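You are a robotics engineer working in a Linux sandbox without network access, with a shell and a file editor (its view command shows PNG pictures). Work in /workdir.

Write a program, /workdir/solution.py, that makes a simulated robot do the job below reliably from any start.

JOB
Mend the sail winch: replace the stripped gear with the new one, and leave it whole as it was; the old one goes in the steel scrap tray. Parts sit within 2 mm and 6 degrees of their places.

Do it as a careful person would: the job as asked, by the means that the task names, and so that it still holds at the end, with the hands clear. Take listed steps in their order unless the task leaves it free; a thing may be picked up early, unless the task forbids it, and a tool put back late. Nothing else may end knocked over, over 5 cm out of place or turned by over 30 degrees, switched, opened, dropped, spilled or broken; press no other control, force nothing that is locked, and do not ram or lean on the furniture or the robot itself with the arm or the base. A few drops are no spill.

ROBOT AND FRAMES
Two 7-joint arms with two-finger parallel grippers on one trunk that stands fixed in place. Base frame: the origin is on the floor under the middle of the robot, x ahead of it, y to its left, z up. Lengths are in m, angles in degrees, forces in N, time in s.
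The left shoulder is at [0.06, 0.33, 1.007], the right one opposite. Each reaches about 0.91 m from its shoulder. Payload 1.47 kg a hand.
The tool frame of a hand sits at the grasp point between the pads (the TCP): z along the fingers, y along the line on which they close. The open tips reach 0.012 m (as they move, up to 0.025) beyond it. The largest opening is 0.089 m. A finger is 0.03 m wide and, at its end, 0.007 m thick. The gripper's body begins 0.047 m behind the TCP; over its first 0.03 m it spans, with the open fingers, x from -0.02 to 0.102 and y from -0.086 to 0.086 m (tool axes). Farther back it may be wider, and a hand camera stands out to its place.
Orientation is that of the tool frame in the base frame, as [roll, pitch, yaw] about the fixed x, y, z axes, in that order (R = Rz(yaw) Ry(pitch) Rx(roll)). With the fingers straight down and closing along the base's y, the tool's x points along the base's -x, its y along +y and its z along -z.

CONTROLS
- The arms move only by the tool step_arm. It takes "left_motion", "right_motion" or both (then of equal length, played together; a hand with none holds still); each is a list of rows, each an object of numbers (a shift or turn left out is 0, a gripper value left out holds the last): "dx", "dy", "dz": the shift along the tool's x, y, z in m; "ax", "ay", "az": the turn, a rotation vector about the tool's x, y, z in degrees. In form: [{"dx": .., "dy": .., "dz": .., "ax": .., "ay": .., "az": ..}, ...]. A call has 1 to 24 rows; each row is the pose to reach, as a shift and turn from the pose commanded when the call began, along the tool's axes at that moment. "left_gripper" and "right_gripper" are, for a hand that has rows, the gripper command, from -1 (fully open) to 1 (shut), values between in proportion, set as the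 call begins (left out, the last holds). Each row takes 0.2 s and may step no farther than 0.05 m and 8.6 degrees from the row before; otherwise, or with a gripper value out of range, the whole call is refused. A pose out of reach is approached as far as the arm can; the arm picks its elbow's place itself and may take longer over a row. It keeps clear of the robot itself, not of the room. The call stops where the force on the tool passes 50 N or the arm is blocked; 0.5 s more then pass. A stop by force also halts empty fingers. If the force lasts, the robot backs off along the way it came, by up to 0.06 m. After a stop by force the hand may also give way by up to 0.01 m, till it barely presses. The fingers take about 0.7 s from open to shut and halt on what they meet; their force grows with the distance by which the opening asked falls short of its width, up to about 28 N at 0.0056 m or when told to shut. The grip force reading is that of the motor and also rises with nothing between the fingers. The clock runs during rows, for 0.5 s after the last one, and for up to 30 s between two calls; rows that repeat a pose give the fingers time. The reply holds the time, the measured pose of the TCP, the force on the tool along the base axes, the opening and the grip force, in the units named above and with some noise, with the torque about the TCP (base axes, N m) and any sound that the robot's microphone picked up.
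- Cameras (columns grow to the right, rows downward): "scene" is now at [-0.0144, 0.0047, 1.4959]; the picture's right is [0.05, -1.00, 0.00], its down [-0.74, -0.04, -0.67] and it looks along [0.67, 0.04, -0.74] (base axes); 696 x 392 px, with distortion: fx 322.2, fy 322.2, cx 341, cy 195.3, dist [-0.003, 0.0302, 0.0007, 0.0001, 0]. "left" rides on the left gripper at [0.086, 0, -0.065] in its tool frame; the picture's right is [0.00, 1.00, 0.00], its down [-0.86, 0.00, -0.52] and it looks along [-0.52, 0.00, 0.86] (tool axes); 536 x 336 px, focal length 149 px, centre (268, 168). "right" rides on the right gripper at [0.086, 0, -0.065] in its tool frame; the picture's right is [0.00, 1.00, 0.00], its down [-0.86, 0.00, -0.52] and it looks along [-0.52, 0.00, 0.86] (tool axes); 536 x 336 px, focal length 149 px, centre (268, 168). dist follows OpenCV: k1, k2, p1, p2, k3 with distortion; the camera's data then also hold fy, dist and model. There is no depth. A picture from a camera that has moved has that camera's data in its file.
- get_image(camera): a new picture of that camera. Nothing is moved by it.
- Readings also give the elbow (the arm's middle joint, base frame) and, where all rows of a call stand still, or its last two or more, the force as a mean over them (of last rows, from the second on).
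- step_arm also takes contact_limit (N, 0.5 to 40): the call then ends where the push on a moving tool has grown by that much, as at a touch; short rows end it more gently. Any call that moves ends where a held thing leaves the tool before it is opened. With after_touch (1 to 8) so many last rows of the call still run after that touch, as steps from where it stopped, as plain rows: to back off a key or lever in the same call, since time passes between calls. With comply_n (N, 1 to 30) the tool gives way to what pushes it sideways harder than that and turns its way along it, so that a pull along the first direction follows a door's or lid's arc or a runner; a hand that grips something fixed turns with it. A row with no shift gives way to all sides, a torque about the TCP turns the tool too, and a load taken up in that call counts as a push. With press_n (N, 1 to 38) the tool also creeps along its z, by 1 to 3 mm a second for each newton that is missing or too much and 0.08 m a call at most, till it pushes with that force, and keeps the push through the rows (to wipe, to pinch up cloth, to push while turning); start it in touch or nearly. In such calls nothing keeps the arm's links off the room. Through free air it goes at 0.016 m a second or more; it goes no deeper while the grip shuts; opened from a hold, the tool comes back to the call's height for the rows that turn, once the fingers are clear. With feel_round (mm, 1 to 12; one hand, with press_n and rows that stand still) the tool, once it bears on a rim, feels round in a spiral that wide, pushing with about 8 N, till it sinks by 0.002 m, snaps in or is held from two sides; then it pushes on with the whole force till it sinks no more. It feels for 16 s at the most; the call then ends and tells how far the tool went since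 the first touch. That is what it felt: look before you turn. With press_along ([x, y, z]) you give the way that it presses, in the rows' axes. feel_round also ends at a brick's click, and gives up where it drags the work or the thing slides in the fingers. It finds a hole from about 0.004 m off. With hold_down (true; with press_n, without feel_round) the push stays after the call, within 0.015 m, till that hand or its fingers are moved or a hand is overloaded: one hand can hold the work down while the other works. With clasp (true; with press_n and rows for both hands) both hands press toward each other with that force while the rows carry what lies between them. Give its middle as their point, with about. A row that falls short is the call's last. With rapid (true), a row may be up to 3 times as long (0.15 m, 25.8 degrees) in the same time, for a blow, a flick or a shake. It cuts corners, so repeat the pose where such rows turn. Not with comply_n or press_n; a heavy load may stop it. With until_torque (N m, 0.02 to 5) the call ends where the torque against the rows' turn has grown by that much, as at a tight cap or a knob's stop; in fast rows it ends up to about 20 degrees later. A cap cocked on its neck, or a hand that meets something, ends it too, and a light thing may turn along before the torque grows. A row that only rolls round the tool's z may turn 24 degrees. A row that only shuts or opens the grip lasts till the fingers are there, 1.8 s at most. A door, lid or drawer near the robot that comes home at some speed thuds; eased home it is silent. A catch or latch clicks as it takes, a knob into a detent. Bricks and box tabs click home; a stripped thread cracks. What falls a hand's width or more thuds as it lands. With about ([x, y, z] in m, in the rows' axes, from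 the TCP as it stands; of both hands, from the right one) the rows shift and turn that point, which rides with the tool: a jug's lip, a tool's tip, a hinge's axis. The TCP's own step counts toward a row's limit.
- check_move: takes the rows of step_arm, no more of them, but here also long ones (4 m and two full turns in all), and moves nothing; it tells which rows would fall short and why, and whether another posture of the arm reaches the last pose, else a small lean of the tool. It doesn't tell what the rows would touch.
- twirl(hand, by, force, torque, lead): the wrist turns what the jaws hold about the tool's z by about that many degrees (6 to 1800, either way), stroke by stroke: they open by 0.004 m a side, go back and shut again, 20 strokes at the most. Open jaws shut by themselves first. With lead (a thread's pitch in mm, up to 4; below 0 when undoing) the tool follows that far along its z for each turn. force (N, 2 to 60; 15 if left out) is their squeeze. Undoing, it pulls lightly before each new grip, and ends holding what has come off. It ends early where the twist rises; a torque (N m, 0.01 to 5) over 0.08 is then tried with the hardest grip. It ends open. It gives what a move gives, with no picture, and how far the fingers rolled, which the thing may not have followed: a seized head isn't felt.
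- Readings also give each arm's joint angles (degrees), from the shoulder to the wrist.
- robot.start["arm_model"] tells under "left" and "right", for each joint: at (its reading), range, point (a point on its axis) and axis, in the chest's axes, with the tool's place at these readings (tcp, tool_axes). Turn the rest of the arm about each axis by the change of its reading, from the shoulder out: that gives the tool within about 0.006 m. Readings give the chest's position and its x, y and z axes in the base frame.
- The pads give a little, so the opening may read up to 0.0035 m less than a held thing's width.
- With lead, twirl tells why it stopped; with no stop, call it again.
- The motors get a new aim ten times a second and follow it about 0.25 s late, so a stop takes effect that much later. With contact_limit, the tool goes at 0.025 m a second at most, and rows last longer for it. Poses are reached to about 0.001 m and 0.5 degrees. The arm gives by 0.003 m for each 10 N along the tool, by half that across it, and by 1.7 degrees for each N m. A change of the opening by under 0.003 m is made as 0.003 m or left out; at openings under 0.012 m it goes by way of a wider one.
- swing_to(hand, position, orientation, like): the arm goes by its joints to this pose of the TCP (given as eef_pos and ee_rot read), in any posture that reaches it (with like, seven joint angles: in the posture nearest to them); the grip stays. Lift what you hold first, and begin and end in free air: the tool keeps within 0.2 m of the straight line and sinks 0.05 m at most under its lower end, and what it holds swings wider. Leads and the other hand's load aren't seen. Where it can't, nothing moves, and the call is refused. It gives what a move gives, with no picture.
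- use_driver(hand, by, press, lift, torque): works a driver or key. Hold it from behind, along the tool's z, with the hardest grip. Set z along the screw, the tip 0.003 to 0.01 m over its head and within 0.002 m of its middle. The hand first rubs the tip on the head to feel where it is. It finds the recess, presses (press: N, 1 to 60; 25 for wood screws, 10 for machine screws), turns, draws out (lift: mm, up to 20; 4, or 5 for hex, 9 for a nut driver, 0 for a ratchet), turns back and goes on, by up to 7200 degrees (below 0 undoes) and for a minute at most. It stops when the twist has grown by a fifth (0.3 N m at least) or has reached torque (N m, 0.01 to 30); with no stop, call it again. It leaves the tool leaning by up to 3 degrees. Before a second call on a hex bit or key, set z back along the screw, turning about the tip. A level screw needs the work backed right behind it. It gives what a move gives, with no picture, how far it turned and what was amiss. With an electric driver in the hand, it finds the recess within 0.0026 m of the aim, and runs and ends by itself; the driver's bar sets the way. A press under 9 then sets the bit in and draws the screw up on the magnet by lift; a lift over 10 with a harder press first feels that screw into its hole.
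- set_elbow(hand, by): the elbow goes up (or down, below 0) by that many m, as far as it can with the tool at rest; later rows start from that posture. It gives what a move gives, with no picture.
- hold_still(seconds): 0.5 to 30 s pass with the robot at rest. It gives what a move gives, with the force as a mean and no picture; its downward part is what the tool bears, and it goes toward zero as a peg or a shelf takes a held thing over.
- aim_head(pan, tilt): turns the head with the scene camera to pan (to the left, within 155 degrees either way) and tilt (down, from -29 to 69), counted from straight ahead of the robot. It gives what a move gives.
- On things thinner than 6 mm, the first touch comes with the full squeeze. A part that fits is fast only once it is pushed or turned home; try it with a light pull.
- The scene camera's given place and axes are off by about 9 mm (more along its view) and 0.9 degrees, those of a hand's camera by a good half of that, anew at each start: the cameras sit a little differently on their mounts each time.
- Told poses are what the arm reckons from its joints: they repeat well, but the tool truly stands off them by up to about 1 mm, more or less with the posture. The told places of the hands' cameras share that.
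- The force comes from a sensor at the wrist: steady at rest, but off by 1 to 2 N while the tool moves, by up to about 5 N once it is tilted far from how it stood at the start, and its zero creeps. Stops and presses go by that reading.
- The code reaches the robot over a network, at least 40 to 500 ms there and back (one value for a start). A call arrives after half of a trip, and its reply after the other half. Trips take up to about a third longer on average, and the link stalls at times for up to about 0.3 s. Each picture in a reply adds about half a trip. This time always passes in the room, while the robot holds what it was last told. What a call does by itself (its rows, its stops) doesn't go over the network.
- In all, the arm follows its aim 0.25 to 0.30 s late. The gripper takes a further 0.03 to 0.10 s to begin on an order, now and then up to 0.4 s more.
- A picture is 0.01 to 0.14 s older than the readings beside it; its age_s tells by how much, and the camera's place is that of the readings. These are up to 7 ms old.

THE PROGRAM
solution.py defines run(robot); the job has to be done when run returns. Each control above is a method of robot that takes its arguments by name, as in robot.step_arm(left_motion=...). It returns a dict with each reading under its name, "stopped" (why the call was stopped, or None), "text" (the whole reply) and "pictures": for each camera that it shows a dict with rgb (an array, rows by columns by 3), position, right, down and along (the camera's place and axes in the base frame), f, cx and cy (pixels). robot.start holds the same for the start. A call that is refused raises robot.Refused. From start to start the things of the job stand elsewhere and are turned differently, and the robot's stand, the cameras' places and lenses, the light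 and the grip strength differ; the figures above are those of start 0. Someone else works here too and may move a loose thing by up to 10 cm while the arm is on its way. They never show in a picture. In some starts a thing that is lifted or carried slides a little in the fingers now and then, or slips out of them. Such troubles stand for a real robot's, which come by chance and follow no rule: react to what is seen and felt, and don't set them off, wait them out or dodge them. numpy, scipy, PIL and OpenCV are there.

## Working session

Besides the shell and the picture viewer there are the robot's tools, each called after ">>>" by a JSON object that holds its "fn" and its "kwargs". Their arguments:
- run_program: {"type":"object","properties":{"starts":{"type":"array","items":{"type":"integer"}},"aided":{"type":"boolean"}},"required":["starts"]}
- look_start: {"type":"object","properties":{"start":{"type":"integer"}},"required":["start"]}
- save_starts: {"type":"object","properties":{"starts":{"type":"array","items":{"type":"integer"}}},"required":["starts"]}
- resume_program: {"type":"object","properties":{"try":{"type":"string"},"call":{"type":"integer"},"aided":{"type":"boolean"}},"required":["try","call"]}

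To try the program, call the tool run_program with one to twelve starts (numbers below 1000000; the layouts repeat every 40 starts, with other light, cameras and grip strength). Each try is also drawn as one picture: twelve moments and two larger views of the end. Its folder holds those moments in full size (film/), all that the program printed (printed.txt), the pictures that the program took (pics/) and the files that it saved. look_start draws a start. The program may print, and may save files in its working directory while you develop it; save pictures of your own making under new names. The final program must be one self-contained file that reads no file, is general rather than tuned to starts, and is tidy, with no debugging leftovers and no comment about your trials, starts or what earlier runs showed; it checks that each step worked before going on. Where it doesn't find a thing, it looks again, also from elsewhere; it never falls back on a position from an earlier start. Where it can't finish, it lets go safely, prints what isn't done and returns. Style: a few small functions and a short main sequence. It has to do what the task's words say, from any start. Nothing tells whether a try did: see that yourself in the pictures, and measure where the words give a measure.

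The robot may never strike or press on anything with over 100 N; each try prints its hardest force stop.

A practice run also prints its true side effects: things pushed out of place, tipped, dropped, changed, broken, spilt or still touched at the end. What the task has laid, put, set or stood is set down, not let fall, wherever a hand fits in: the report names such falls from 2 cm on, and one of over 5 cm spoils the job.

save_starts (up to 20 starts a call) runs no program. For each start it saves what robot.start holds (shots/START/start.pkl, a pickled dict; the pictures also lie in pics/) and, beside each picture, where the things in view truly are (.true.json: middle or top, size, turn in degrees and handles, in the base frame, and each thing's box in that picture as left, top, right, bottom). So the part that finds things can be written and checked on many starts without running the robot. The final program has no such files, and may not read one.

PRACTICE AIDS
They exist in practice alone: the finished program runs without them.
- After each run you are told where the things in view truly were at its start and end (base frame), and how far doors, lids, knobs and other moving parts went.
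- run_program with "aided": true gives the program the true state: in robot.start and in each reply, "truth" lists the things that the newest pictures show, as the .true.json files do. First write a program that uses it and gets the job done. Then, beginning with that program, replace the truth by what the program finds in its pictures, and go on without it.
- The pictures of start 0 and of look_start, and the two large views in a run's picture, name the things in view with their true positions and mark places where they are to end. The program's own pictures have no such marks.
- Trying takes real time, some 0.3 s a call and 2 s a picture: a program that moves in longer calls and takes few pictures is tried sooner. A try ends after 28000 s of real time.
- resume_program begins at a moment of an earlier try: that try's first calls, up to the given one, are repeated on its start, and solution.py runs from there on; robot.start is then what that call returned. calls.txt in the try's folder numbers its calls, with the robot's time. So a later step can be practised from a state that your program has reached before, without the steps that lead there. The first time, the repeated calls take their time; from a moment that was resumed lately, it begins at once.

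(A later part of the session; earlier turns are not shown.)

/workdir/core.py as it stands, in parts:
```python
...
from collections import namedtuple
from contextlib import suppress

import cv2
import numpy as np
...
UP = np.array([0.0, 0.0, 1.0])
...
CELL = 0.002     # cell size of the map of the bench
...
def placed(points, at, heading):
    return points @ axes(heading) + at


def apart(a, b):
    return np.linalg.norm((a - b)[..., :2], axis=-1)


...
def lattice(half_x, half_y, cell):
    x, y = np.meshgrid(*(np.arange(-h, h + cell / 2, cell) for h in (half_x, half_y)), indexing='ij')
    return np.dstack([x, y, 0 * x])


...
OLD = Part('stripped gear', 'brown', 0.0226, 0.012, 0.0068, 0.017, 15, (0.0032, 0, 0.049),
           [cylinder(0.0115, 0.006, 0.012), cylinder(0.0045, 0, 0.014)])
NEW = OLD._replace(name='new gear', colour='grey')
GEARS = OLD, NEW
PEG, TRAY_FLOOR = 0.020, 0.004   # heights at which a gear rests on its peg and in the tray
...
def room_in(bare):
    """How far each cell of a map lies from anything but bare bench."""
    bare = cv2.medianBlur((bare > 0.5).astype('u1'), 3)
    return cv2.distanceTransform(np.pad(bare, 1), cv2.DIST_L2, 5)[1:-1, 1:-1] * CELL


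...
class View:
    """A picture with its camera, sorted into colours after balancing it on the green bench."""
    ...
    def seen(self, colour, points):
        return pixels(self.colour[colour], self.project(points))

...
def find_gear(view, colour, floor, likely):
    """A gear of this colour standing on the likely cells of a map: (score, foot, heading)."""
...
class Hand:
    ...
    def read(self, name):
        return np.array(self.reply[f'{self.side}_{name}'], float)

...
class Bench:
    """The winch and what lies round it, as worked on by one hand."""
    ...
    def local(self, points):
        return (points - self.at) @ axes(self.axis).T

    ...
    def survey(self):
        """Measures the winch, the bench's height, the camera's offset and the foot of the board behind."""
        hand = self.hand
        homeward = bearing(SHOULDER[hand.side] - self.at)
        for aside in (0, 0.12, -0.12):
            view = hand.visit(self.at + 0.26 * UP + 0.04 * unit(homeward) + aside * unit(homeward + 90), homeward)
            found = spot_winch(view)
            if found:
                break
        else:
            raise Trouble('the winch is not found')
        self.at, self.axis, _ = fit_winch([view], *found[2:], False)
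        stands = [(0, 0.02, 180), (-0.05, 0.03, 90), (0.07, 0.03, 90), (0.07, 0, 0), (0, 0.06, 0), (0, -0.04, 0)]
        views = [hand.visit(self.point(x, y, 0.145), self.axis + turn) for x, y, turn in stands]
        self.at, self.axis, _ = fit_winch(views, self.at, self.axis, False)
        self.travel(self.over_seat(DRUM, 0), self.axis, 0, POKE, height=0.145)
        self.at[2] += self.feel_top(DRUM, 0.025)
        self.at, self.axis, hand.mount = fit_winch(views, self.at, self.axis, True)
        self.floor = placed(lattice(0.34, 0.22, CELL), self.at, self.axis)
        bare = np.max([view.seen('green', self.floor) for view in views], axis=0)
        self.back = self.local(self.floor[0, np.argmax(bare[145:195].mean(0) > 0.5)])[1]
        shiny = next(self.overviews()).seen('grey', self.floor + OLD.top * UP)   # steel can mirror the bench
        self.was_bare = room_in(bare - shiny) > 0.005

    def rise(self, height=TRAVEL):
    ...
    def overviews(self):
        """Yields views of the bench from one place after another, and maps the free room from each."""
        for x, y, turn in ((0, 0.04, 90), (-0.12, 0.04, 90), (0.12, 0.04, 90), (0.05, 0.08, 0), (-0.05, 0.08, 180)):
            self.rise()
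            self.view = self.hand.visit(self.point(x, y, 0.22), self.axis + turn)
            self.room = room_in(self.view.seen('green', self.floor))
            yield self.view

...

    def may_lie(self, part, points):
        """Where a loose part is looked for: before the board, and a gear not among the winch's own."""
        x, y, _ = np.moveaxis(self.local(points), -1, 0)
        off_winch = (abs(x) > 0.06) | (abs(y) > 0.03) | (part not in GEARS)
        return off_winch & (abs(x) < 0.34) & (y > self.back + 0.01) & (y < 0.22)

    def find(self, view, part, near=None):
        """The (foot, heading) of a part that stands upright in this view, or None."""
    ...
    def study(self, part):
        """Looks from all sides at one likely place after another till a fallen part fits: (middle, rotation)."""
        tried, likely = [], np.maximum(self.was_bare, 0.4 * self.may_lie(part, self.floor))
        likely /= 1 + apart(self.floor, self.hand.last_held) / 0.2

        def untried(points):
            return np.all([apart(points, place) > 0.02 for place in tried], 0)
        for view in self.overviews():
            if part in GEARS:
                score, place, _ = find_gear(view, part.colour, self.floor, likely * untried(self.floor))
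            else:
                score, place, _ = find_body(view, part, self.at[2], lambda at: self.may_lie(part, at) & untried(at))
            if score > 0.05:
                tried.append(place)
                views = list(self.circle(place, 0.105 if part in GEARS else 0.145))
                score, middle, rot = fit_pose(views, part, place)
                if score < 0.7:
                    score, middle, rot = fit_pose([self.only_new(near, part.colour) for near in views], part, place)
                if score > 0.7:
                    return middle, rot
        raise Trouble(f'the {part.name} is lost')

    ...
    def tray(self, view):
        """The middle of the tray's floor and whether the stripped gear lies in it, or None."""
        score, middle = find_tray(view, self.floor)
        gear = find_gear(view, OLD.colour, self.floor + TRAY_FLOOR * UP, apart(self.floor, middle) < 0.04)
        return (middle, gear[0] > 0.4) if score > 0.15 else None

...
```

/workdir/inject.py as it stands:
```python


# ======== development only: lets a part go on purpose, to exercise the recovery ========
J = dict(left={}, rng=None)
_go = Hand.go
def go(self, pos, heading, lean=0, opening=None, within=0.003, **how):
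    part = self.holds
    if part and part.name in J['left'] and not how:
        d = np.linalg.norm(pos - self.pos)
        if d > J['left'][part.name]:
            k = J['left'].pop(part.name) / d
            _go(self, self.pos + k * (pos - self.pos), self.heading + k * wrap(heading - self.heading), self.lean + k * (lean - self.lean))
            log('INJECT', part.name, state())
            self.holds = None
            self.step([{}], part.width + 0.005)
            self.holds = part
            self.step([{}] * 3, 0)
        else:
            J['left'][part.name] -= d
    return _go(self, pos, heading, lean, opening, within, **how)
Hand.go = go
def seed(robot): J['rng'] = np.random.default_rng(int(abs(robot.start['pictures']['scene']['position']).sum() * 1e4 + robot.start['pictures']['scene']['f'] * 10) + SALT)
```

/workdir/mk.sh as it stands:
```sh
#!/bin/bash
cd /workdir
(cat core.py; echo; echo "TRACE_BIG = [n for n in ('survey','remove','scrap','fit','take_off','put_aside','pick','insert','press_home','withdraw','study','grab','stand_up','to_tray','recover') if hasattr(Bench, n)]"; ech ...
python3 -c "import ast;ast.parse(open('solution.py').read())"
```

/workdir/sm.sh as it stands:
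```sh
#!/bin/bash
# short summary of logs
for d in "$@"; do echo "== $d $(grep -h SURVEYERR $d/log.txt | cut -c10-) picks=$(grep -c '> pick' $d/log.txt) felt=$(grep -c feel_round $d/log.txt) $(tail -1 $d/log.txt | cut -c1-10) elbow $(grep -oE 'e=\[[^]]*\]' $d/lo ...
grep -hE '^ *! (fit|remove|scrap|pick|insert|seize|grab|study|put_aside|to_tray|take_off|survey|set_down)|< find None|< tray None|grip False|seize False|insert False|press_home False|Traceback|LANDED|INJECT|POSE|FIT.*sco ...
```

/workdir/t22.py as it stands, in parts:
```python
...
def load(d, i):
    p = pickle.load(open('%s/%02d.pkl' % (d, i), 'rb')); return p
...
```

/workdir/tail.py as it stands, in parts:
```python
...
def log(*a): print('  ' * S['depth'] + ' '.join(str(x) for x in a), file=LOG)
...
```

>>> {"fn": "run_program", "kwargs": {"starts": [226,100,103,106,109,112,115,118], "aided": true}}

```text
start 226: the program ran to its end; ended at 398 s after 251 calls; force stops 0; side effects: none; picture: runs/050_start226/film.png
truly, at the start (base frame, m): new gear middle [0.701, -0.411, 0.767], turned -66.0 degrees; gear cover middle [0.705, -0.23, 0.798], turned -90.0 degrees; winch drum middle [0.705, -0.209, 0.818], turned -90.0 degrees; steel scrap tray top [0.725, -0.07, 0.744], turned -90.0 degrees; battery hatch middle [0.632, 0.109, 0.751], turned -90.0 degrees; peg block middle [0.701, -0.411, 0.755], turned -66.0 degrees
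truly, at the end (base frame, m): new gear middle [0.705, -0.227, 0.796], turned -73.0 degrees; gear cover middle [0.705, -0.23, 0.798], turned -90.0 degrees; winch drum middle [0.705, -0.209, 0.818], turned -90.0 degrees; stripped gear middle [0.724, -0.069, 0.751], turned -61.0 degrees; steel scrap tray top [0.725, -0.07, 0.744], turned -90.0 degrees; peg block middle [0.701, -0.411, 0.755], turned -66.0 degrees; leaflet middle [0.913, -0.318, 0.873], turned -98.0 degrees; steel scrap tray middle [0.725, -0.07, 0.75], turned -90.0 degrees
LABEL cand 0.70 fit 0.60 0.66

start 100: the program ran to its end; ended at 823 s after 437 calls; force stops 0; side effects: none; picture: runs/050_start100/film.png
truly, at the start (base frame, m): new gear middle [0.676, -0.22, 0.767], turned -73.0 degrees; gear cover middle [0.655, -0.03, 0.798], turned -90.0 degrees; winch drum middle [0.655, -0.009, 0.818], turned -90.0 degrees; steel scrap tray top [0.667, 0.089, 0.744], turned 171.0 degrees; peg block middle [0.676, -0.22, 0.755], turned -73.0 degrees
truly, at the end (base frame, m): new gear middle [0.625, -0.38, 0.751], turned 3.0 degrees; gear cover middle [0.551, -0.115, 0.752], turned -90.0 degrees; winch drum middle [0.55, -0.03, 0.747], turned -90.0 degrees; stripped gear middle [0.669, 0.09, 0.751], turned 44.0 degrees; steel scrap tray top [0.667, 0.089, 0.744], turned 171.0 degrees; peg block middle [0.676, -0.22, 0.755], turned -73.0 degrees; leaflet middle [0.872, -0.109, 0.873], turned -96.0 degrees; steel scrap tray middle [0.667, 0.089, 0.75], turned 171.0 degrees; battery hatch middle [0.582, 0.309, 0.751], turned -90.0 degrees
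Stopped: the new gear cannot be held. Not done: fit the new gear, refit the cover, refit the drum, check the tray.
LABEL cand 0.71 fit 0.54 0.58

start 103: the program ran to its end; ended at 392 s after 256 calls; force stops 0; side effects: none; picture: runs/050_start103/film.png
truly, at the start (base frame, m): new gear middle [0.625, -0.201, 0.767], turned -120.0 degrees; gear cover middle [0.705, -0.08, 0.798], turned -90.0 degrees; winch drum middle [0.705, -0.059, 0.818], turned -90.0 degrees; steel scrap tray top [0.725, 0.08, 0.744], turned -90.0 degrees; peg block middle [0.625, -0.201, 0.755], turned -120.0 degrees; battery hatch middle [0.632, 0.259, 0.751], turned -90.0 degrees
truly, at the end (base frame, m): new gear middle [0.705, -0.077, 0.796], turned -119.0 degrees; gear cover middle [0.705, -0.08, 0.798], turned -90.0 degrees; winch drum middle [0.705, -0.059, 0.818], turned -89.0 degrees; stripped gear middle [0.727, 0.083, 0.751], turned 15.0 degrees; steel scrap tray top [0.726, 0.08, 0.744], turned -90.0 degrees; peg block middle [0.625, -0.2, 0.755], turned -120.0 degrees; steel scrap tray middle [0.726, 0.08, 0.75], turned -90.0 degrees; leaflet middle [0.912, -0.175, 0.873], turned -81.0 degrees
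LABEL cand 0.69 fit 0.63 0.49

start 106: the program ran to its end; ended at 502 s after 326 calls; force stops 0; side effects: none; picture: runs/050_start106/film.png
truly, at the start (base frame, m): new gear middle [0.701, -0.411, 0.767], turned -66.0 degrees; gear cover middle [0.705, -0.23, 0.798], turned -90.0 degrees; winch drum middle [0.705, -0.209, 0.818], turned -90.0 degrees; steel scrap tray top [0.725, -0.07, 0.744], turned -90.0 degrees; battery hatch middle [0.632, 0.109, 0.751], turned -90.0 degrees
truly, at the end (base frame, m): new gear middle [0.705, -0.227, 0.796], turned -73.0 degrees; gear cover middle [0.705, -0.23, 0.798], turned -90.0 degrees; winch drum middle [0.705, -0.209, 0.818], turned -98.0 degrees; stripped gear middle [0.726, -0.07, 0.751], turned -60.0 degrees; steel scrap tray top [0.725, -0.07, 0.744], turned -90.0 degrees; peg block middle [0.7, -0.411, 0.755], turned -66.0 degrees; leaflet middle [0.913, -0.318, 0.873], turned -98.0 degrees; steel scrap tray middle [0.725, -0.07, 0.75], turned -90.0 degrees
LABEL cand 0.71 fit 0.61 0.67

start 109: the program ran to its end; ended at 612 s after 360 calls; force stops 0; side effects: none; picture: runs/050_start109/film.png
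truly, at the start (base frame, m): new gear middle [0.685, -0.204, 0.767], turned -56.0 degrees; gear cover middle [0.655, -0.03, 0.798], turned -90.0 degrees; winch drum middle [0.655, -0.009, 0.818], turned -90.0 degrees; steel scrap tray top [0.675, 0.13, 0.744], turned -90.0 degrees; battery hatch middle [0.582, 0.309, 0.751], turned -90.0 degrees; steel scrap tray middle [0.675, 0.13, 0.75], turned -90.0 degrees; crystal holder middle [0.695, 0.267, 0.761], turned -90.0 degrees; crystal block middle [0.695, 0.267, 0.748], turned -90.0 degrees; peg block middle [0.685, -0.204, 0.755], turned -56.0 degrees; radio module middle [0.69, 0.335, 0.754], turned -90.0 degrees
truly, at the end (base frame, m): new gear middle [0.655, -0.027, 0.796], turned -113.0 degrees; gear cover middle [0.655, -0.03, 0.798], turned -90.0 degrees; winch drum middle [0.655, -0.009, 0.818], turned -90.0 degrees; stripped gear middle [0.678, 0.134, 0.751], turned 29.0 degrees; steel scrap tray top [0.675, 0.13, 0.744], turned -90.0 degrees; peg block middle [0.685, -0.204, 0.755], turned -56.0 degrees; leaflet middle [0.872, -0.07, 0.873], turned -90.0 degrees; steel scrap tray middle [0.675, 0.13, 0.75], turned -90.0 degrees; battery hatch middle [0.582, 0.309, 0.751], turned -90.0 degrees
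LABEL cand 0.69 fit 0.58 0.60

start 112: the program ran to its end; ended at 472 s after 312 calls; force stops 0; side effects: none; picture: runs/050_start112/film.png
truly, at the start (base frame, m): new gear middle [0.6, -0.264, 0.767], turned -62.0 degrees; gear cover middle [0.655, -0.13, 0.798], turned -90.0 degrees; winch drum middle [0.655, -0.109, 0.818], turned -90.0 degrees; steel scrap tray top [0.675, 0.03, 0.744], turned -90.0 degrees; battery hatch middle [0.582, 0.209, 0.751], turned -90.0 degrees; steel scrap tray middle [0.675, 0.03, 0.75], turned -90.0 degrees; crystal holder middle [0.695, 0.167, 0.761], turned -90.0 degrees; crystal block middle [0.695, 0.167, 0.748], turned -90.0 degrees; radio module middle [0.69, 0.235, 0.754], turned -90.0 degrees; peg block middle [0.6, -0.264, 0.755], turned -62.0 degrees
truly, at the end (base frame, m): new gear middle [0.655, -0.127, 0.796], turned -100.0 degrees; gear cover middle [0.655, -0.13, 0.798], turned -90.0 degrees; winch drum middle [0.655, -0.109, 0.818], turned -89.0 degrees; stripped gear middle [0.674, 0.032, 0.751], turned -60.0 degrees; steel scrap tray top [0.675, 0.03, 0.744], turned -90.0 degrees; peg block middle [0.599, -0.263, 0.755], turned -63.0 degrees; leaflet middle [0.857, -0.191, 0.873], turned -81.0 degrees; steel scrap tray middle [0.675, 0.03, 0.75], turned -90.0 degrees
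LABEL cand 0.69 fit 0.58 0.56

start 115: the program ran to its end; ended at 405 s after 258 calls; force stops 0; side effects: none; picture: runs/050_start115/film.png
truly, at the start (base frame, m): new gear middle [0.564, -0.146, 0.767], turned -125.0 degrees; gear cover middle [0.655, -0.03, 0.798], turned -90.0 degrees; winch drum middle [0.655, -0.009, 0.818], turned -90.0 degrees; steel scrap tray top [0.675, 0.13, 0.744], turned -90.0 degrees; battery hatch middle [0.582, 0.309, 0.751], turned -90.0 degrees; peg block middle [0.564, -0.146, 0.755], turned -125.0 degrees; steel scrap tray middle [0.675, 0.13, 0.75], turned -90.0 degrees; crystal holder middle [0.695, 0.267, 0.761], turned -90.0 degrees; crystal block middle [0.695, 0.267, 0.748], turned -90.0 degrees; radio module middle [0.69, 0.335, 0.754], turned -90.0 degrees
truly, at the end (base frame, m): new gear middle [0.655, -0.027, 0.796], turned -137.0 degrees; gear cover middle [0.655, -0.03, 0.798], turned -90.0 degrees; winch drum middle [0.655, -0.009, 0.818], turned -90.0 degrees; stripped gear middle [0.678, 0.134, 0.751], turned 29.0 degrees; steel scrap tray top [0.675, 0.13, 0.744], turned -90.0 degrees; peg block middle [0.566, -0.147, 0.755], turned -125.0 degrees; steel scrap tray middle [0.675, 0.13, 0.75], turned -90.0 degrees; leaflet middle [0.886, -0.059, 0.873], turned -87.0 degrees; battery hatch middle [0.582, 0.309, 0.751], turned -90.0 degrees
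LABEL cand 0.69 fit 0.63 0.56

start 118: the program ran to its end; ended at 401 s after 270 calls; force stops 0; side effects: none; picture: runs/050_start118/film.png
truly, at the start (base frame, m): new gear middle [0.627, -0.146, 0.767], turned -113.0 degrees; gear cover middle [0.655, -0.03, 0.798], turned -90.0 degrees; winch drum middle [0.655, -0.009, 0.818], turned -90.0 degrees; steel scrap tray top [0.633, 0.082, 0.744], turned -172.0 degrees; battery hatch middle [0.582, 0.309, 0.751], turned -90.0 degrees; steel scrap tray middle [0.633, 0.082, 0.75], turned -172.0 degrees; crystal holder middle [0.695, 0.267, 0.761], turned -90.0 degrees; crystal block middle [0.695, 0.267, 0.748], turned -90.0 degrees; radio module middle [0.69, 0.335, 0.754], turned -90.0 degrees
truly, at the end (base frame, m): new gear middle [0.655, -0.027, 0.796], turned -108.0 degrees; gear cover middle [0.655, -0.03, 0.798], turned -90.0 degrees; winch drum middle [0.655, -0.009, 0.818], turned -92.0 degrees; stripped gear middle [0.632, 0.082, 0.751], turned -30.0 degrees; steel scrap tray top [0.633, 0.082, 0.744], turned -172.0 degrees; peg block middle [0.625, -0.147, 0.755], turned -113.0 degrees; steel scrap tray middle [0.633, 0.082, 0.75], turned -172.0 degrees; leaflet middle [0.889, 0.052, 0.873], turned -90.0 degrees; crystal holder middle [0.695, 0.267, 0.761], turned -90.0 degrees; crystal block middle [0.695, 0.267, 0.748], turned -90.0 degrees; battery hatch middle [0.582, 0.309, 0.751], turned -90.0 degrees
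LABEL cand 0.68 fit 0.63 0.52
```

```bash
cd /workdir; N=14 ./sm.sh runs/050_start{226,103,106,109,112,115,118}; echo; sed -n '/INJECT/,$p' runs/050_start100/log.txt | grep -v '^ *look' | tr -s ' ' | cut -c1-170 | head -90
```

```text
== runs/050_start226  [ 1.4  0.9 -0.7] -0.01 picks=4 felt=1 END t=398  elbow -0.41 -0.25
 INJECT new gear t=166 p=[-180.8 4.2 80.8]
 ! insert slip t=169 p=[-180.8 4.4 80.7]
 LANDED new gear 18 ([-182.0, 3.0, 28.0], 'tilt', 0, 'yaw', 19)
 POSE [-181. 4. 32.] tilt 177 ('true', [-182.0, 3.0, 28.0], 0)
FIT new gear at [-188. 26. 0.] score 0.60 views to 41
FIT new gear at [-188. 26. 0.] score 0.66 views to 41
LABEL cand 0.70 fit 0.60 0.66
== runs/050_start103  [ 1.   0.2 -0.2] 0.03 picks=4 felt=0 END t=392  elbow -0.33 -0.13
 INJECT new gear t=168 p=[-121.6 79.6 99.8]
 ! insert slip t=171 p=[-121.6 79.6 99.7]
 LANDED new gear 18 ([-122.0, 80.0, 27.0], 'tilt', 0, 'yaw', -29)
 POSE [-121. 81. 30.] tilt 3 ('true', [-122.0, 80.0, 27.0], 0)
FIT new gear at [-108. 98. 0.] score 0.63 views to 41
FIT new gear at [-108. 98. 0.] score 0.49 views to 41
LABEL cand 0.69 fit 0.63 0.49
== runs/050_start106  [ 0.2  1.5 -1.8] -0.15 picks=5 felt=1 END t=502  elbow -0.39 -0.12
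 INJECT new gear t=172 p=[-181. 4.4 105.2]
 ! insert slip t=175 p=[-181. 4.1 105.7]
 LANDED new gear 18 ([-181.0, 3.0, 29.0], 'tilt', 0, 'yaw', 18)
 POSE [-180. 4. 30.] tilt 1 ('true', [-181.0, 3.0, 29.0], 0)
 ! insert slip t=342 p=[ 19.2 12.2 125.1]
 LANDED drum 36 ([10.0, 55.0, 9.0], 'tilt', 0, 'yaw', 5)
 POSE [10. 56. 10.] tilt 6 ('true', [10.0, 55.0, 9.0], 0)
 < seize False t=399 p=[10.8 54.6 62.7]
FIT new gear at [-194. 22. 0.] score 0.61 views to 55
FIT new gear at [-194. 22. 0.] score 0.67 views to 55
LABEL cand 0.71 fit 0.61 0.67
== runs/050_start109  [-0.5 -0.4 -0.7] -0.09 picks=4 felt=3 END t=612  elbow -0.32 -0.12
 INJECT new gear t=182 p=[-174. -29.1 113.3]
 ! insert slip t=185 p=[-174.2 -30. 113.7]
 LANDED new gear 18 ([-215.0, 20.0, 8.0], 'tilt', 180, 'yaw', 23)
 POSE [-215. 19. 6.] tilt 177 ('true', [-215.0, 20.0, 8.0], 180)
 POSE [-81. 120. 9.] tilt 22 ('true', [-82.0, 120.0, 9.0], 39)
 POSE [-148. 93. 9.] tilt 4 ('true', [-147.0, 93.0, 8.0], 0)
 < find None 
FIT new gear at [-180. -8. 0.] score 0.58 views to 54
FIT new gear at [-180. -8. 0.] score 0.60 views to 54
LABEL cand 0.69 fit 0.58 0.60
== runs/050_start112  [-0.6  0.2 -0.1] 0.09 picks=4 felt=0 END t=472  elbow -0.36 -0.12
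 INJECT new gear t=175 p=[-133.7 55. 103.9]
 ! insert slip t=178 p=[-133.8 55. 103.8]
 LANDED new gear 18 ([-184.0, -14.0, 8.0], 'tilt', 41, 'yaw', 65)
 POSE [-184. -14. 9.] tilt 31 ('true', [-184.0, -14.0, 8.0], 41)
 POSE [-72. 113. 9.] tilt 3 ('true', [-71.0, 113.0, 7.0], 0)
FIT new gear at [-146. 74. 0.] score 0.58 views to 46
FIT new gear at [-146. 74. 0.] score 0.56 views to 46
LABEL cand 0.69 fit 0.58 0.56
== runs/050_start115  [ 0.6 -0.2 -0.2] -0.13 picks=4 felt=2 END t=405  elbow -0.31 -0.12
 INJECT new gear t=173 p=[-117.2 89.4 119.1]
 ! insert slip t=176 p=[-117.5 89.6 119.4]
 LANDED new gear 18 ([-118.0, 89.0, 27.0], 'tilt', 0, 'yaw', -47)
 POSE [-117. 90. 30.] tilt 2 ('true', [-118.0, 89.0, 27.0], 0)
FIT new gear at [-96. 102. 0.] score 0.63 views to 41
FIT new gear at [-96. 102. 0.] score 0.56 views to 41
LABEL cand 0.69 fit 0.63 0.56
== runs/050_start118  [-0.7  0.5  0.3] -0.20 picks=4 felt=2 END t=401  elbow -0.31 -0.16
 INJECT new gear t=169 p=[-116.9 27. 90.2]
 ! insert slip t=171 p=[-116.5 26.9 90.6]
 LANDED new gear 18 ([-116.0, 28.0, 27.0], 'tilt', 0, 'yaw', -18)
 POSE [-117. 29. 31.] tilt 3 ('true', [-116.0, 28.0, 27.0], 0)
 < find None 
FIT new gear at [-98. 48. 0.] score 0.63 views to 42
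FIT new gear at [-98. 48. 0.] score 0.52 views to 42
LABEL cand 0.68 fit 0.63 0.52

 INJECT new gear t=164 p=[-190.1 -22.4 101.7] h=0.2 l=-0.1 w=0.0221 F=[-0.7 0.2 0.1] e=[-0.26 1.2 ]
 ! insert Mishap('a part slipped out of the fingers') t=167 p=[-190.1 -22.5 101.8] h=0.2 l=-0.1 w=0.0000 F=[-0.9 -0.1 0.1] e=[-0.26 1.2 ]
 > remove (new gear)
 LANDED new gear 18 ([-350.0, 28.0, 11.0], 'tilt', 90, 'yaw', 93)
 > take_off (new gear)
 < feel_top -0.0040 t=177 p=[ 3.2 0.4 82. ] h=0.2 l=0.1 w=0.0145 F=[-0.9 0.1 0.1] e=[-0.19 1.16]
 < take_off None t=177 p=[ 3.2 0.4 82. ] h=0.2 l=0.1 w=0.0145 F=[-0.9 0.1 0.1] e=[-0.19 1.16]
 > stand_up (new gear, False)
 > study (new gear)
 FIT new gear at [-196. 0. 0.] score 0.53 views to 23
 FIT new gear at [-196. 0. 0.] score 0.63 views to 23
 FIT new gear at [76. -4. 0.] score 0.48 views to 28
 FIT new gear at [76. -4. 0.] score 0.64 views to 28
 FIT new gear at [-72. 8. 0.] score 0.75 views to 33
 < study ([ 0.6547 -0.0697 0.7767], rot) t=268 p=[-55.6 45.2 105.1] h=-113.6 l=-0.2 w=0.0888 F=[-0.4 0.1 0.4] e=[-0.29 1.22]
 POSE [-40. 0. 37.] tilt 2 ('true', [-350.0, 28.0, 11.0], 90)
 < stand_up None t=268 p=[-55.6 45.2 105.1] h=-113.6 l=-0.2 w=0.0888 F=[-0.4 0.1 0.4] e=[-0.29 1.22]
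 < remove None t=268 p=[-55.6 45.2 105.1] h=-113.6 l=-0.2 w=0.0888 F=[-0.4 0.1 0.4] e=[-0.29 1.22]
 > pick (new gear)
 < find None 
 < find None 
 < find None 
 < find None 
 < find None 
 ! pick Mishap('the new gear is not found') t=292 p=[-50. 80. 220.2] h=179.9 l=-0.0 w=0.0888 F=[-0.1 0.8 0.4] e=[-0.27 1.26]
 > remove (new gear)
 > take_off (new gear)
 < feel_top -0.0040 t=302 p=[ 2.9 0.1 82.5] h=0.2 l=-0.3 w=0.0137 F=[-0.2 0.2 0.4] e=[-0.18 1.16]
 < take_off None t=302 p=[ 2.9 0.1 82.5] h=0.2 l=-0.3 w=0.0137 F=[-0.2 0.2 0.4] e=[-0.18 1.16]
 > stand_up (new gear, True)
 > study (new gear)
 FIT new gear at [-194. 2. 0.] score 0.54 views to 44
 FIT new gear at [-194. 2. 0.] score 0.64 views to 44
 FIT new gear at [-214. -2. 0.] score 0.54 views to 49
 FIT new gear at [-214. -2. 0.] score 0.61 views to 49
 FIT new gear at [-72. 6. 0.] score 0.75 views to 54
 < study ([ 0.6546 -0.0697 0.7789], rot) t=390 p=[-55.9 42.7 105.2] h=-113.4 l=0.1 w=0.0888 F=[-0.4 0.2 0.8] e=[-0.27 1.22]
 POSE [-40. 0. 39.] tilt 178 ('true', [-350.0, 28.0, 11.0], 90)
 > grab (new gear, [ 0.6546 -0.0697 0.7789], rot)
 < plan ([ 0.6546 -0.0697 0.8004], 89.6734, 0) 
 < grip True t=409 p=[-39.5 0.2 60.8] h=0.1 l=0.2 w=0.0359 F=[-0.3 -0.1 2.2] e=[-0.18 1.16]
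 . {'contact_limit': 15} touch t=410 p=[-39.5 0.2 60.8] h=0.1 l=0.2 w=0.0359 F=[0.7 0.2 0.6] e=[-0.18 1.16]
 ! seize Mishap('the new gear is caught') t=412 p=[-39.4 0.1 61. ] h=0.2 l=0.2 w=0.0367 F=[-0.2 0.2 0.6] e=[-0.18 1.16]
 ! grab Mishap('the new gear is caught') t=412 p=[-39.4 0.1 61. ] h=0.2 l=0.2 w=0.0367 F=[-0.2 0.2 0.6] e=[-0.18 1.16]
 ! stand_up Mishap('the new gear is caught') t=412 p=[-39.4 0.1 61. ] h=0.2 l=0.2 w=0.0367 F=[-0.2 0.2 0.6] e=[-0.18 1.16]
 > take_off (new gear)
 < feel_top -0.0040 t=422 p=[ 3.3 0.2 82.1] h=-0.2 l=-0.1 w=0.0137 F=[0. 0. 0.7] e=[-0.17 1.15]
 < take_off None t=422 p=[ 3.3 0.2 82.1] h=-0.2 l=-0.1 w=0.0137 F=[0. 0. 0.7] e=[-0.17 1.15]
 > stand_up (new gear, True)
 > study (new gear)
 FIT new gear at [ 86. -46. 0.] score 0.53 views to 60
 FIT new gear at [ 86. -46. 0.] score 0.64 views to 60
 FIT new gear at [76. -6. 0.] score 0.48 views to 65
 FIT new gear at [76. -6. 0.] score 0.61 views to 65
 FIT new gear at [-72. 6. 0.] score 0.73 views to 70
 < study ([ 0.6537 -0.0698 0.7771], rot) t=513 p=[-56.4 42.4 105.3] h=-113.3 l=-0.0 w=0.0888 F=[ 0.2 -0.6 1. ] e=[-0.29 1.22]
 POSE [-40. 1. 38.] tilt 3 ('true', [-350.0, 28.0, 11.0], 90)
 > grab (new gear, [ 0.6537 -0.0698 0.7771], rot)
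 < plan ([ 0.6537 -0.0698 0.7986], 89.6734, 0) 
 . {'contact_limit': 4} touch t=531 p=[-40. 1.3 65.8] h=-0.1 l=-0.4 w=0.0372 F=[ 3.5 -0.3 -2.9] e=[-0.19 1.17]
 < grip True t=535 p=[-39.8 0.4 67.5] h=0.0 l=-0.1 w=0.0359 F=[ 1.1 -0.4 1. ] e=[-0.19 1.17]
 . {'contact_limit': 15} touch t=536 p=[-39.8 0.4 67.4] h=0.1 l=-0.1 w=0.0359 F=[ 2.6 -0.7 1.5] e=[-0.19 1.17]
 ! seize Mishap('the new gear is caught') t=538 p=[-39.7 1. 67.3] h=0.1 l=-0.1 w=0.0372 F=[ 1.3 -0.6 0.2] e=[-0.19 1.17]
 ! grab Mishap('the new gear is caught') t=538 p=[-39.7 1. 67.3] h=0.1 l=-0.1 w=0.0372 F=[ 1.3 -0.6 0.2] e=[-0.19 1.17]
 ! stand_up Mishap('the new gear is caught') t=538 p=[-39.7 1. 67.3] h=0.1 l=-0.1 w=0.0372 F=[ 1.3 -0.6 0.2] e=[-0.19 1.17]
 > take_off (new gear)
 < feel_top -0.0040 t=548 p=[ 3.4 0.4 82.8] h=0.0 l=0.3 w=0.0141 F=[ 0.1 -0.4 1.1] e=[-0.18 1.16]
 < take_off None t=548 p=[ 3.4 0.4 82.8] h=0.0 l=0.3 w=0.0141 F=[ 0.1 -0.4 1.1] e=[-0.18 1.16]
 > stand_up (new gear, True)
 > study (new gear)
 FIT new gear at [ 74. -26. 0.] score 0.54 views to 76
 FIT new gear at [ 74. -26. 0.] score 0.64 views to 76
 FIT new gear at [76. -6. 0.] score 0.48 views to 81
 FIT new gear at [76. -6. 0.] score 0.62 views to 81
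 FIT new gear at [-72. 4. 0.] score 0.74 views to 86
 < study ([ 0.6538 -0.0695 0.7786], rot) t=640 p=[-55.8 40.7 105.4] h=-113.6 l=0.1 w=0.0888 F=[-0.1 -0.8 1.4] e=[-0.28 1.22]
 POSE [-39. 1. 39.] tilt 176 ('true', [-350.0, 28.0, 11.0], 90)
 > grab (new gear, [ 0.6538 -0.0695 0.7786], rot)
 < plan ([ 0.6538 -0.0695 0.8001], 89.6734, 0) 
 < grip True t=658 p=[-39.3 0.6 60.8] h=-0.2 l=-0.3 w=0.0359 F=[ 6.3 -0.2 1.5] e=[-0.19 1.17]
 . {'contact_limit': 15} touch t=659 p=[-39.3 0.5 60.9] h=0.0 l=-0.4 w=0.0359 F=[ 3.4 -0.5 1.5] e=[-0.19 1.17]
 ! seize Mishap('the new gear is caught') t=661 p=[-39.1 1.1 60.7] h=0.0 l=-0.4 w=0.0372 F=[ 1.5 -0.4 0.2] e=[-0.19 1.17]
 ! grab Mishap('the new gear is caught') t=661 p=[-39.1 1.1 60.7] h=0.0 l=-0.4 w=0.0372 F=[ 1.5 -0.4 0.2] e=[-0.19 1.17]
 ! stand_up Mishap('the new gear is caught') t=661 p=[-39.1 1.1 60.7] h=0.0 l=-0.4 w=0.0372 F=[ 1.5 -0.4 0.2] e=[-0.19 1.17]
 > take_off (new gear)
 < feel_top -0.0040 t=672 p=[ 3.5 0.2 81.8] h=-0.1 l=-0.1 w=0.0145 F=[-0.4 -0.8 1.4] e=[-0.18 1.16]
 < take_off None t=672 p=[ 3.5 0.2 81.8] h=-0.1 l=-0.1 w=0.0145 F=[-0.4 -0.8 1.4] e=[-0.18 1.16]
 > stand_up (new gear, True)
 > study (new gear)
 FIT new gear at [ 86. -46. 0.] score 0.54 views to 92
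```

```bash
cd /workdir && python3 - <<'EOF'
s=open('core.py').read()
def rep(a,b):
    global s
    assert s.count(a)==1,(s.count(a),a)
    s=s.replace(a,b)
rep("from contextlib import suppress\n","from contextlib import suppress\nfrom itertools import chain\n")
rep("""        self.floor = placed(lattice(0.34, 0.22, CELL), self.at, self.axis)
        bare = np.max([view.seen('green', self.floor) for view in views], axis=0)
        self.back = self.local(self.floor[0, np.argmax(bare[145:195].mean(0) > 0.5)])[1]
        shiny = next(self.overviews()).seen('grey', self.floor + OLD.top * UP)   # steel can mirror the bench
        self.was_bare = room_in(bare - shiny) > 0.005
""","""        cells = lattice(0.4, 0.22, CELL)
        self.floor = placed(cells, self.at, self.axis)
        views.append(next(self.overviews()))
        bare = np.max([view.seen('green', self.floor) for view in views], axis=0)
        self.back = cells[0, np.argmax(bare[abs(cells[:, 0, 0]) < 0.05].mean(0) > 0.5), 1]
        steel = views[-1].seen('grey', self.floor + OLD.top * UP)   # from the side it mirrors the green bench
        self.was_bare = room_in(bare - steel) > 0.005
""")
rep('''    def may_lie(self, part, points):
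        """Where a loose part is looked for: before the board, and a gear not among the winch's own."""
        x, y, _ = np.moveaxis(self.local(points), -1, 0)
        off_winch = (abs(x) > 0.06) | (abs(y) > 0.03) | (part not in GEARS)
        return off_winch & (abs(x) < 0.34) & (y > self.back + 0.01) & (y < 0.22)
''','''    def off_winch(self, points):
        return (abs(self.local(points)[..., :2]) > [0.06, 0.03]).any(-1)

    def may_lie(self, part, points):
        """Where a loose part is looked for: before the board; a gear may roll far, and is not one of the winch's."""
        x, y, _ = np.moveaxis(self.local(points), -1, 0)
        return (self.off_winch(points) if part in GEARS else abs(x) < 0.34) & (y > self.back + 0.01) & (y < 0.22)
''')
rep("apart(points, place) > 0.02 for place in tried], 0)\n        for view in self.overviews():","apart(points, place) > 0.025 for place in tried], 0)\n        for view in chain(self.overviews(), self.overviews()):")
rep("""                if score > 0.7:
                    return middle, rot""","""                if score > 0.7 and (part not in GEARS or self.off_winch(middle)):
                    return middle, rot""")
open('core.py','w').write(s)
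EOF
awk 'length>120' core.py
cat > t229.py <<'EOF'
import glob,pickle,os
import core_v6 as O, core as N
import numpy as np
from multiprocessing import Pool
def one(d):
    fs=sorted(glob.glob(d+'/[0-9][0-9].pkl'))
    if len(fs)<20 or not os.path.exists(d+'/log.txt'): return None
    P=[pickle.load(open(f,'rb')) for f in fs]
    p=P[8]
    if 'at' not in p or p.get('back') is None or d.startswith('runs/044'): return None
    out=[]; B={}
    for M,h in ((O,0.34),(N,0.4)):
        b=M.Bench(None,p['at']); b.axis=p['axis']; cells=M.lattice(h,0.22,M.CELL); b.floor=M.placed(cells,b.at,b.axis)
        vs=[M.View(q,p['mount']) for q in P[1:7+(M is N)]]
        bare=np.max([v.seen('green',b.floor) for v in vs],0)
        b.back=cells[0,np.argmax(bare[abs(cells[:,0,0])<0.05].mean(0)>0.5),1]
        b.was_bare=M.room_in(bare-(vs[-1].seen('grey',b.floor+M.OLD.top*M.UP) if M is N else 0))>0.005
        B[M]=b
    if abs(B[O].back-B[N].back)>0.0021: out.append(('back',B[O].back,B[N].back))
    n=0
    for i,q in enumerate(P[7:],7):
        if abs(q['tcp'][2]-p['at'][2]-0.22)>0.005: continue
        R=[]; n+=1
        for M in (O,N):
            v=M.View(q,p['mount']); b=B[M]
            t=b.tray(v); g=b.find(v,M.NEW); o=b.find(v,M.OLD)
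            R.append([None if x is None else x[0] for x in (t,g,o)])
        for name,a,c in zip(('tray','new','old'),*R):
            if (a is None)!=(c is None) or a is not None and np.abs(a-c).max()>0.0025:
                out.append((i,name,None if a is None else B[O].local(a).round(3).tolist(),None if c is None else B[O].local(c).round(3).tolist()))
    return d,n,out
if __name__=='__main__':
    R=[r for r in Pool(os.cpu_count()).map(one,sorted(glob.glob('runs/0[3-5]*')),1) if r]
    print(len(R),sum(r[1] for r in R))
    for d,n,out in R:
        if out: print(d,out[:4])
EOF
OMP_NUM_THREADS=1 timeout 560 python3 t229.py
```

```text
36 434
runs/032_start121 [(66, 'new', [-0.264, -0.088, 0.0], None), (70, 'new', [-0.264, -0.088, 0.0], None)]
runs/050_start100 [(18, 'new', None, [-0.352, 0.031, 0.0]), (19, 'new', None, [-0.363, 0.032, 0.0]), (24, 'new', None, [-0.352, 0.031, 0.0]), (34, 'new', None, [-0.354, 0.029, 0.0])]
```

```bash
cd /workdir && python3 - <<'EOF'
import pickle
from core import *
np.set_printoptions(precision=3,suppress=True)
for i in (66,70):
    p=pickle.load(open('runs/032_start121/%02d.pkl'%i,'rb')); v=View(p,p['mount'])
    t=p['truth'].get('new gear')
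    for h in (0.34,0.4):
        b=Bench(None,p['at']); b.axis=p['axis']; b.back=p['back']; b.floor=placed(lattice(h,0.22,CELL),b.at,b.axis)
        for z in (PEG,0):
            s,f,_=find_gear(v,'white',b.floor+z*UP,b.may_lie(NEW,b.floor)); print(i,h,z,'%.2f'%s,b.local(f),'%.2f'%v.seen('brown', f - 0.008 * UP + lattice(0.024, 0.024, CELL)).mean())
    print(t and (b.local(np.array(t['centre'])),t['tilt']))
EOF
```

```text
66 0.34 0.02 0.60 [-0.254 -0.086  0.02 ] 0.14
66 0.34 0 0.54 [-0.166  0.059  0.   ] 0.40
66 0.4 0.02 0.60 [-0.254 -0.086  0.02 ] 0.14
66 0.4 0 0.54 [-0.166  0.059  0.   ] 0.40
(array([0.003, 0.001, 0.056]), 0)
70 0.34 0.02 0.59 [-0.244 -0.086  0.02 ] 0.15
70 0.34 0 0.54 [-0.183  0.048  0.   ] 0.57
70 0.4 0.02 0.59 [-0.244 -0.086  0.02 ] 0.15
70 0.4 0 0.54 [-0.183  0.048  0.   ] 0.57
(array([0.003, 0.001, 0.056]), 0)
```

```bash
cd /workdir && cp core.py core_v7.py && cat > x11.py <<'EOF'
SALT = 11
_main = run
def run(robot):
    seed(robot); rng = J['rng']
    first = rng.uniform(0.002, 0.045)
    J['left'] = {NEW.name: first if rng.random() < 0.5 or abs(first - 0.0254) < 0.002 else rng.uniform(0.05, 0.2)}
    _main(robot)
EOF
./mk.sh; cat inject.py x11.py >> solution.py
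```

```text
(no output)
```

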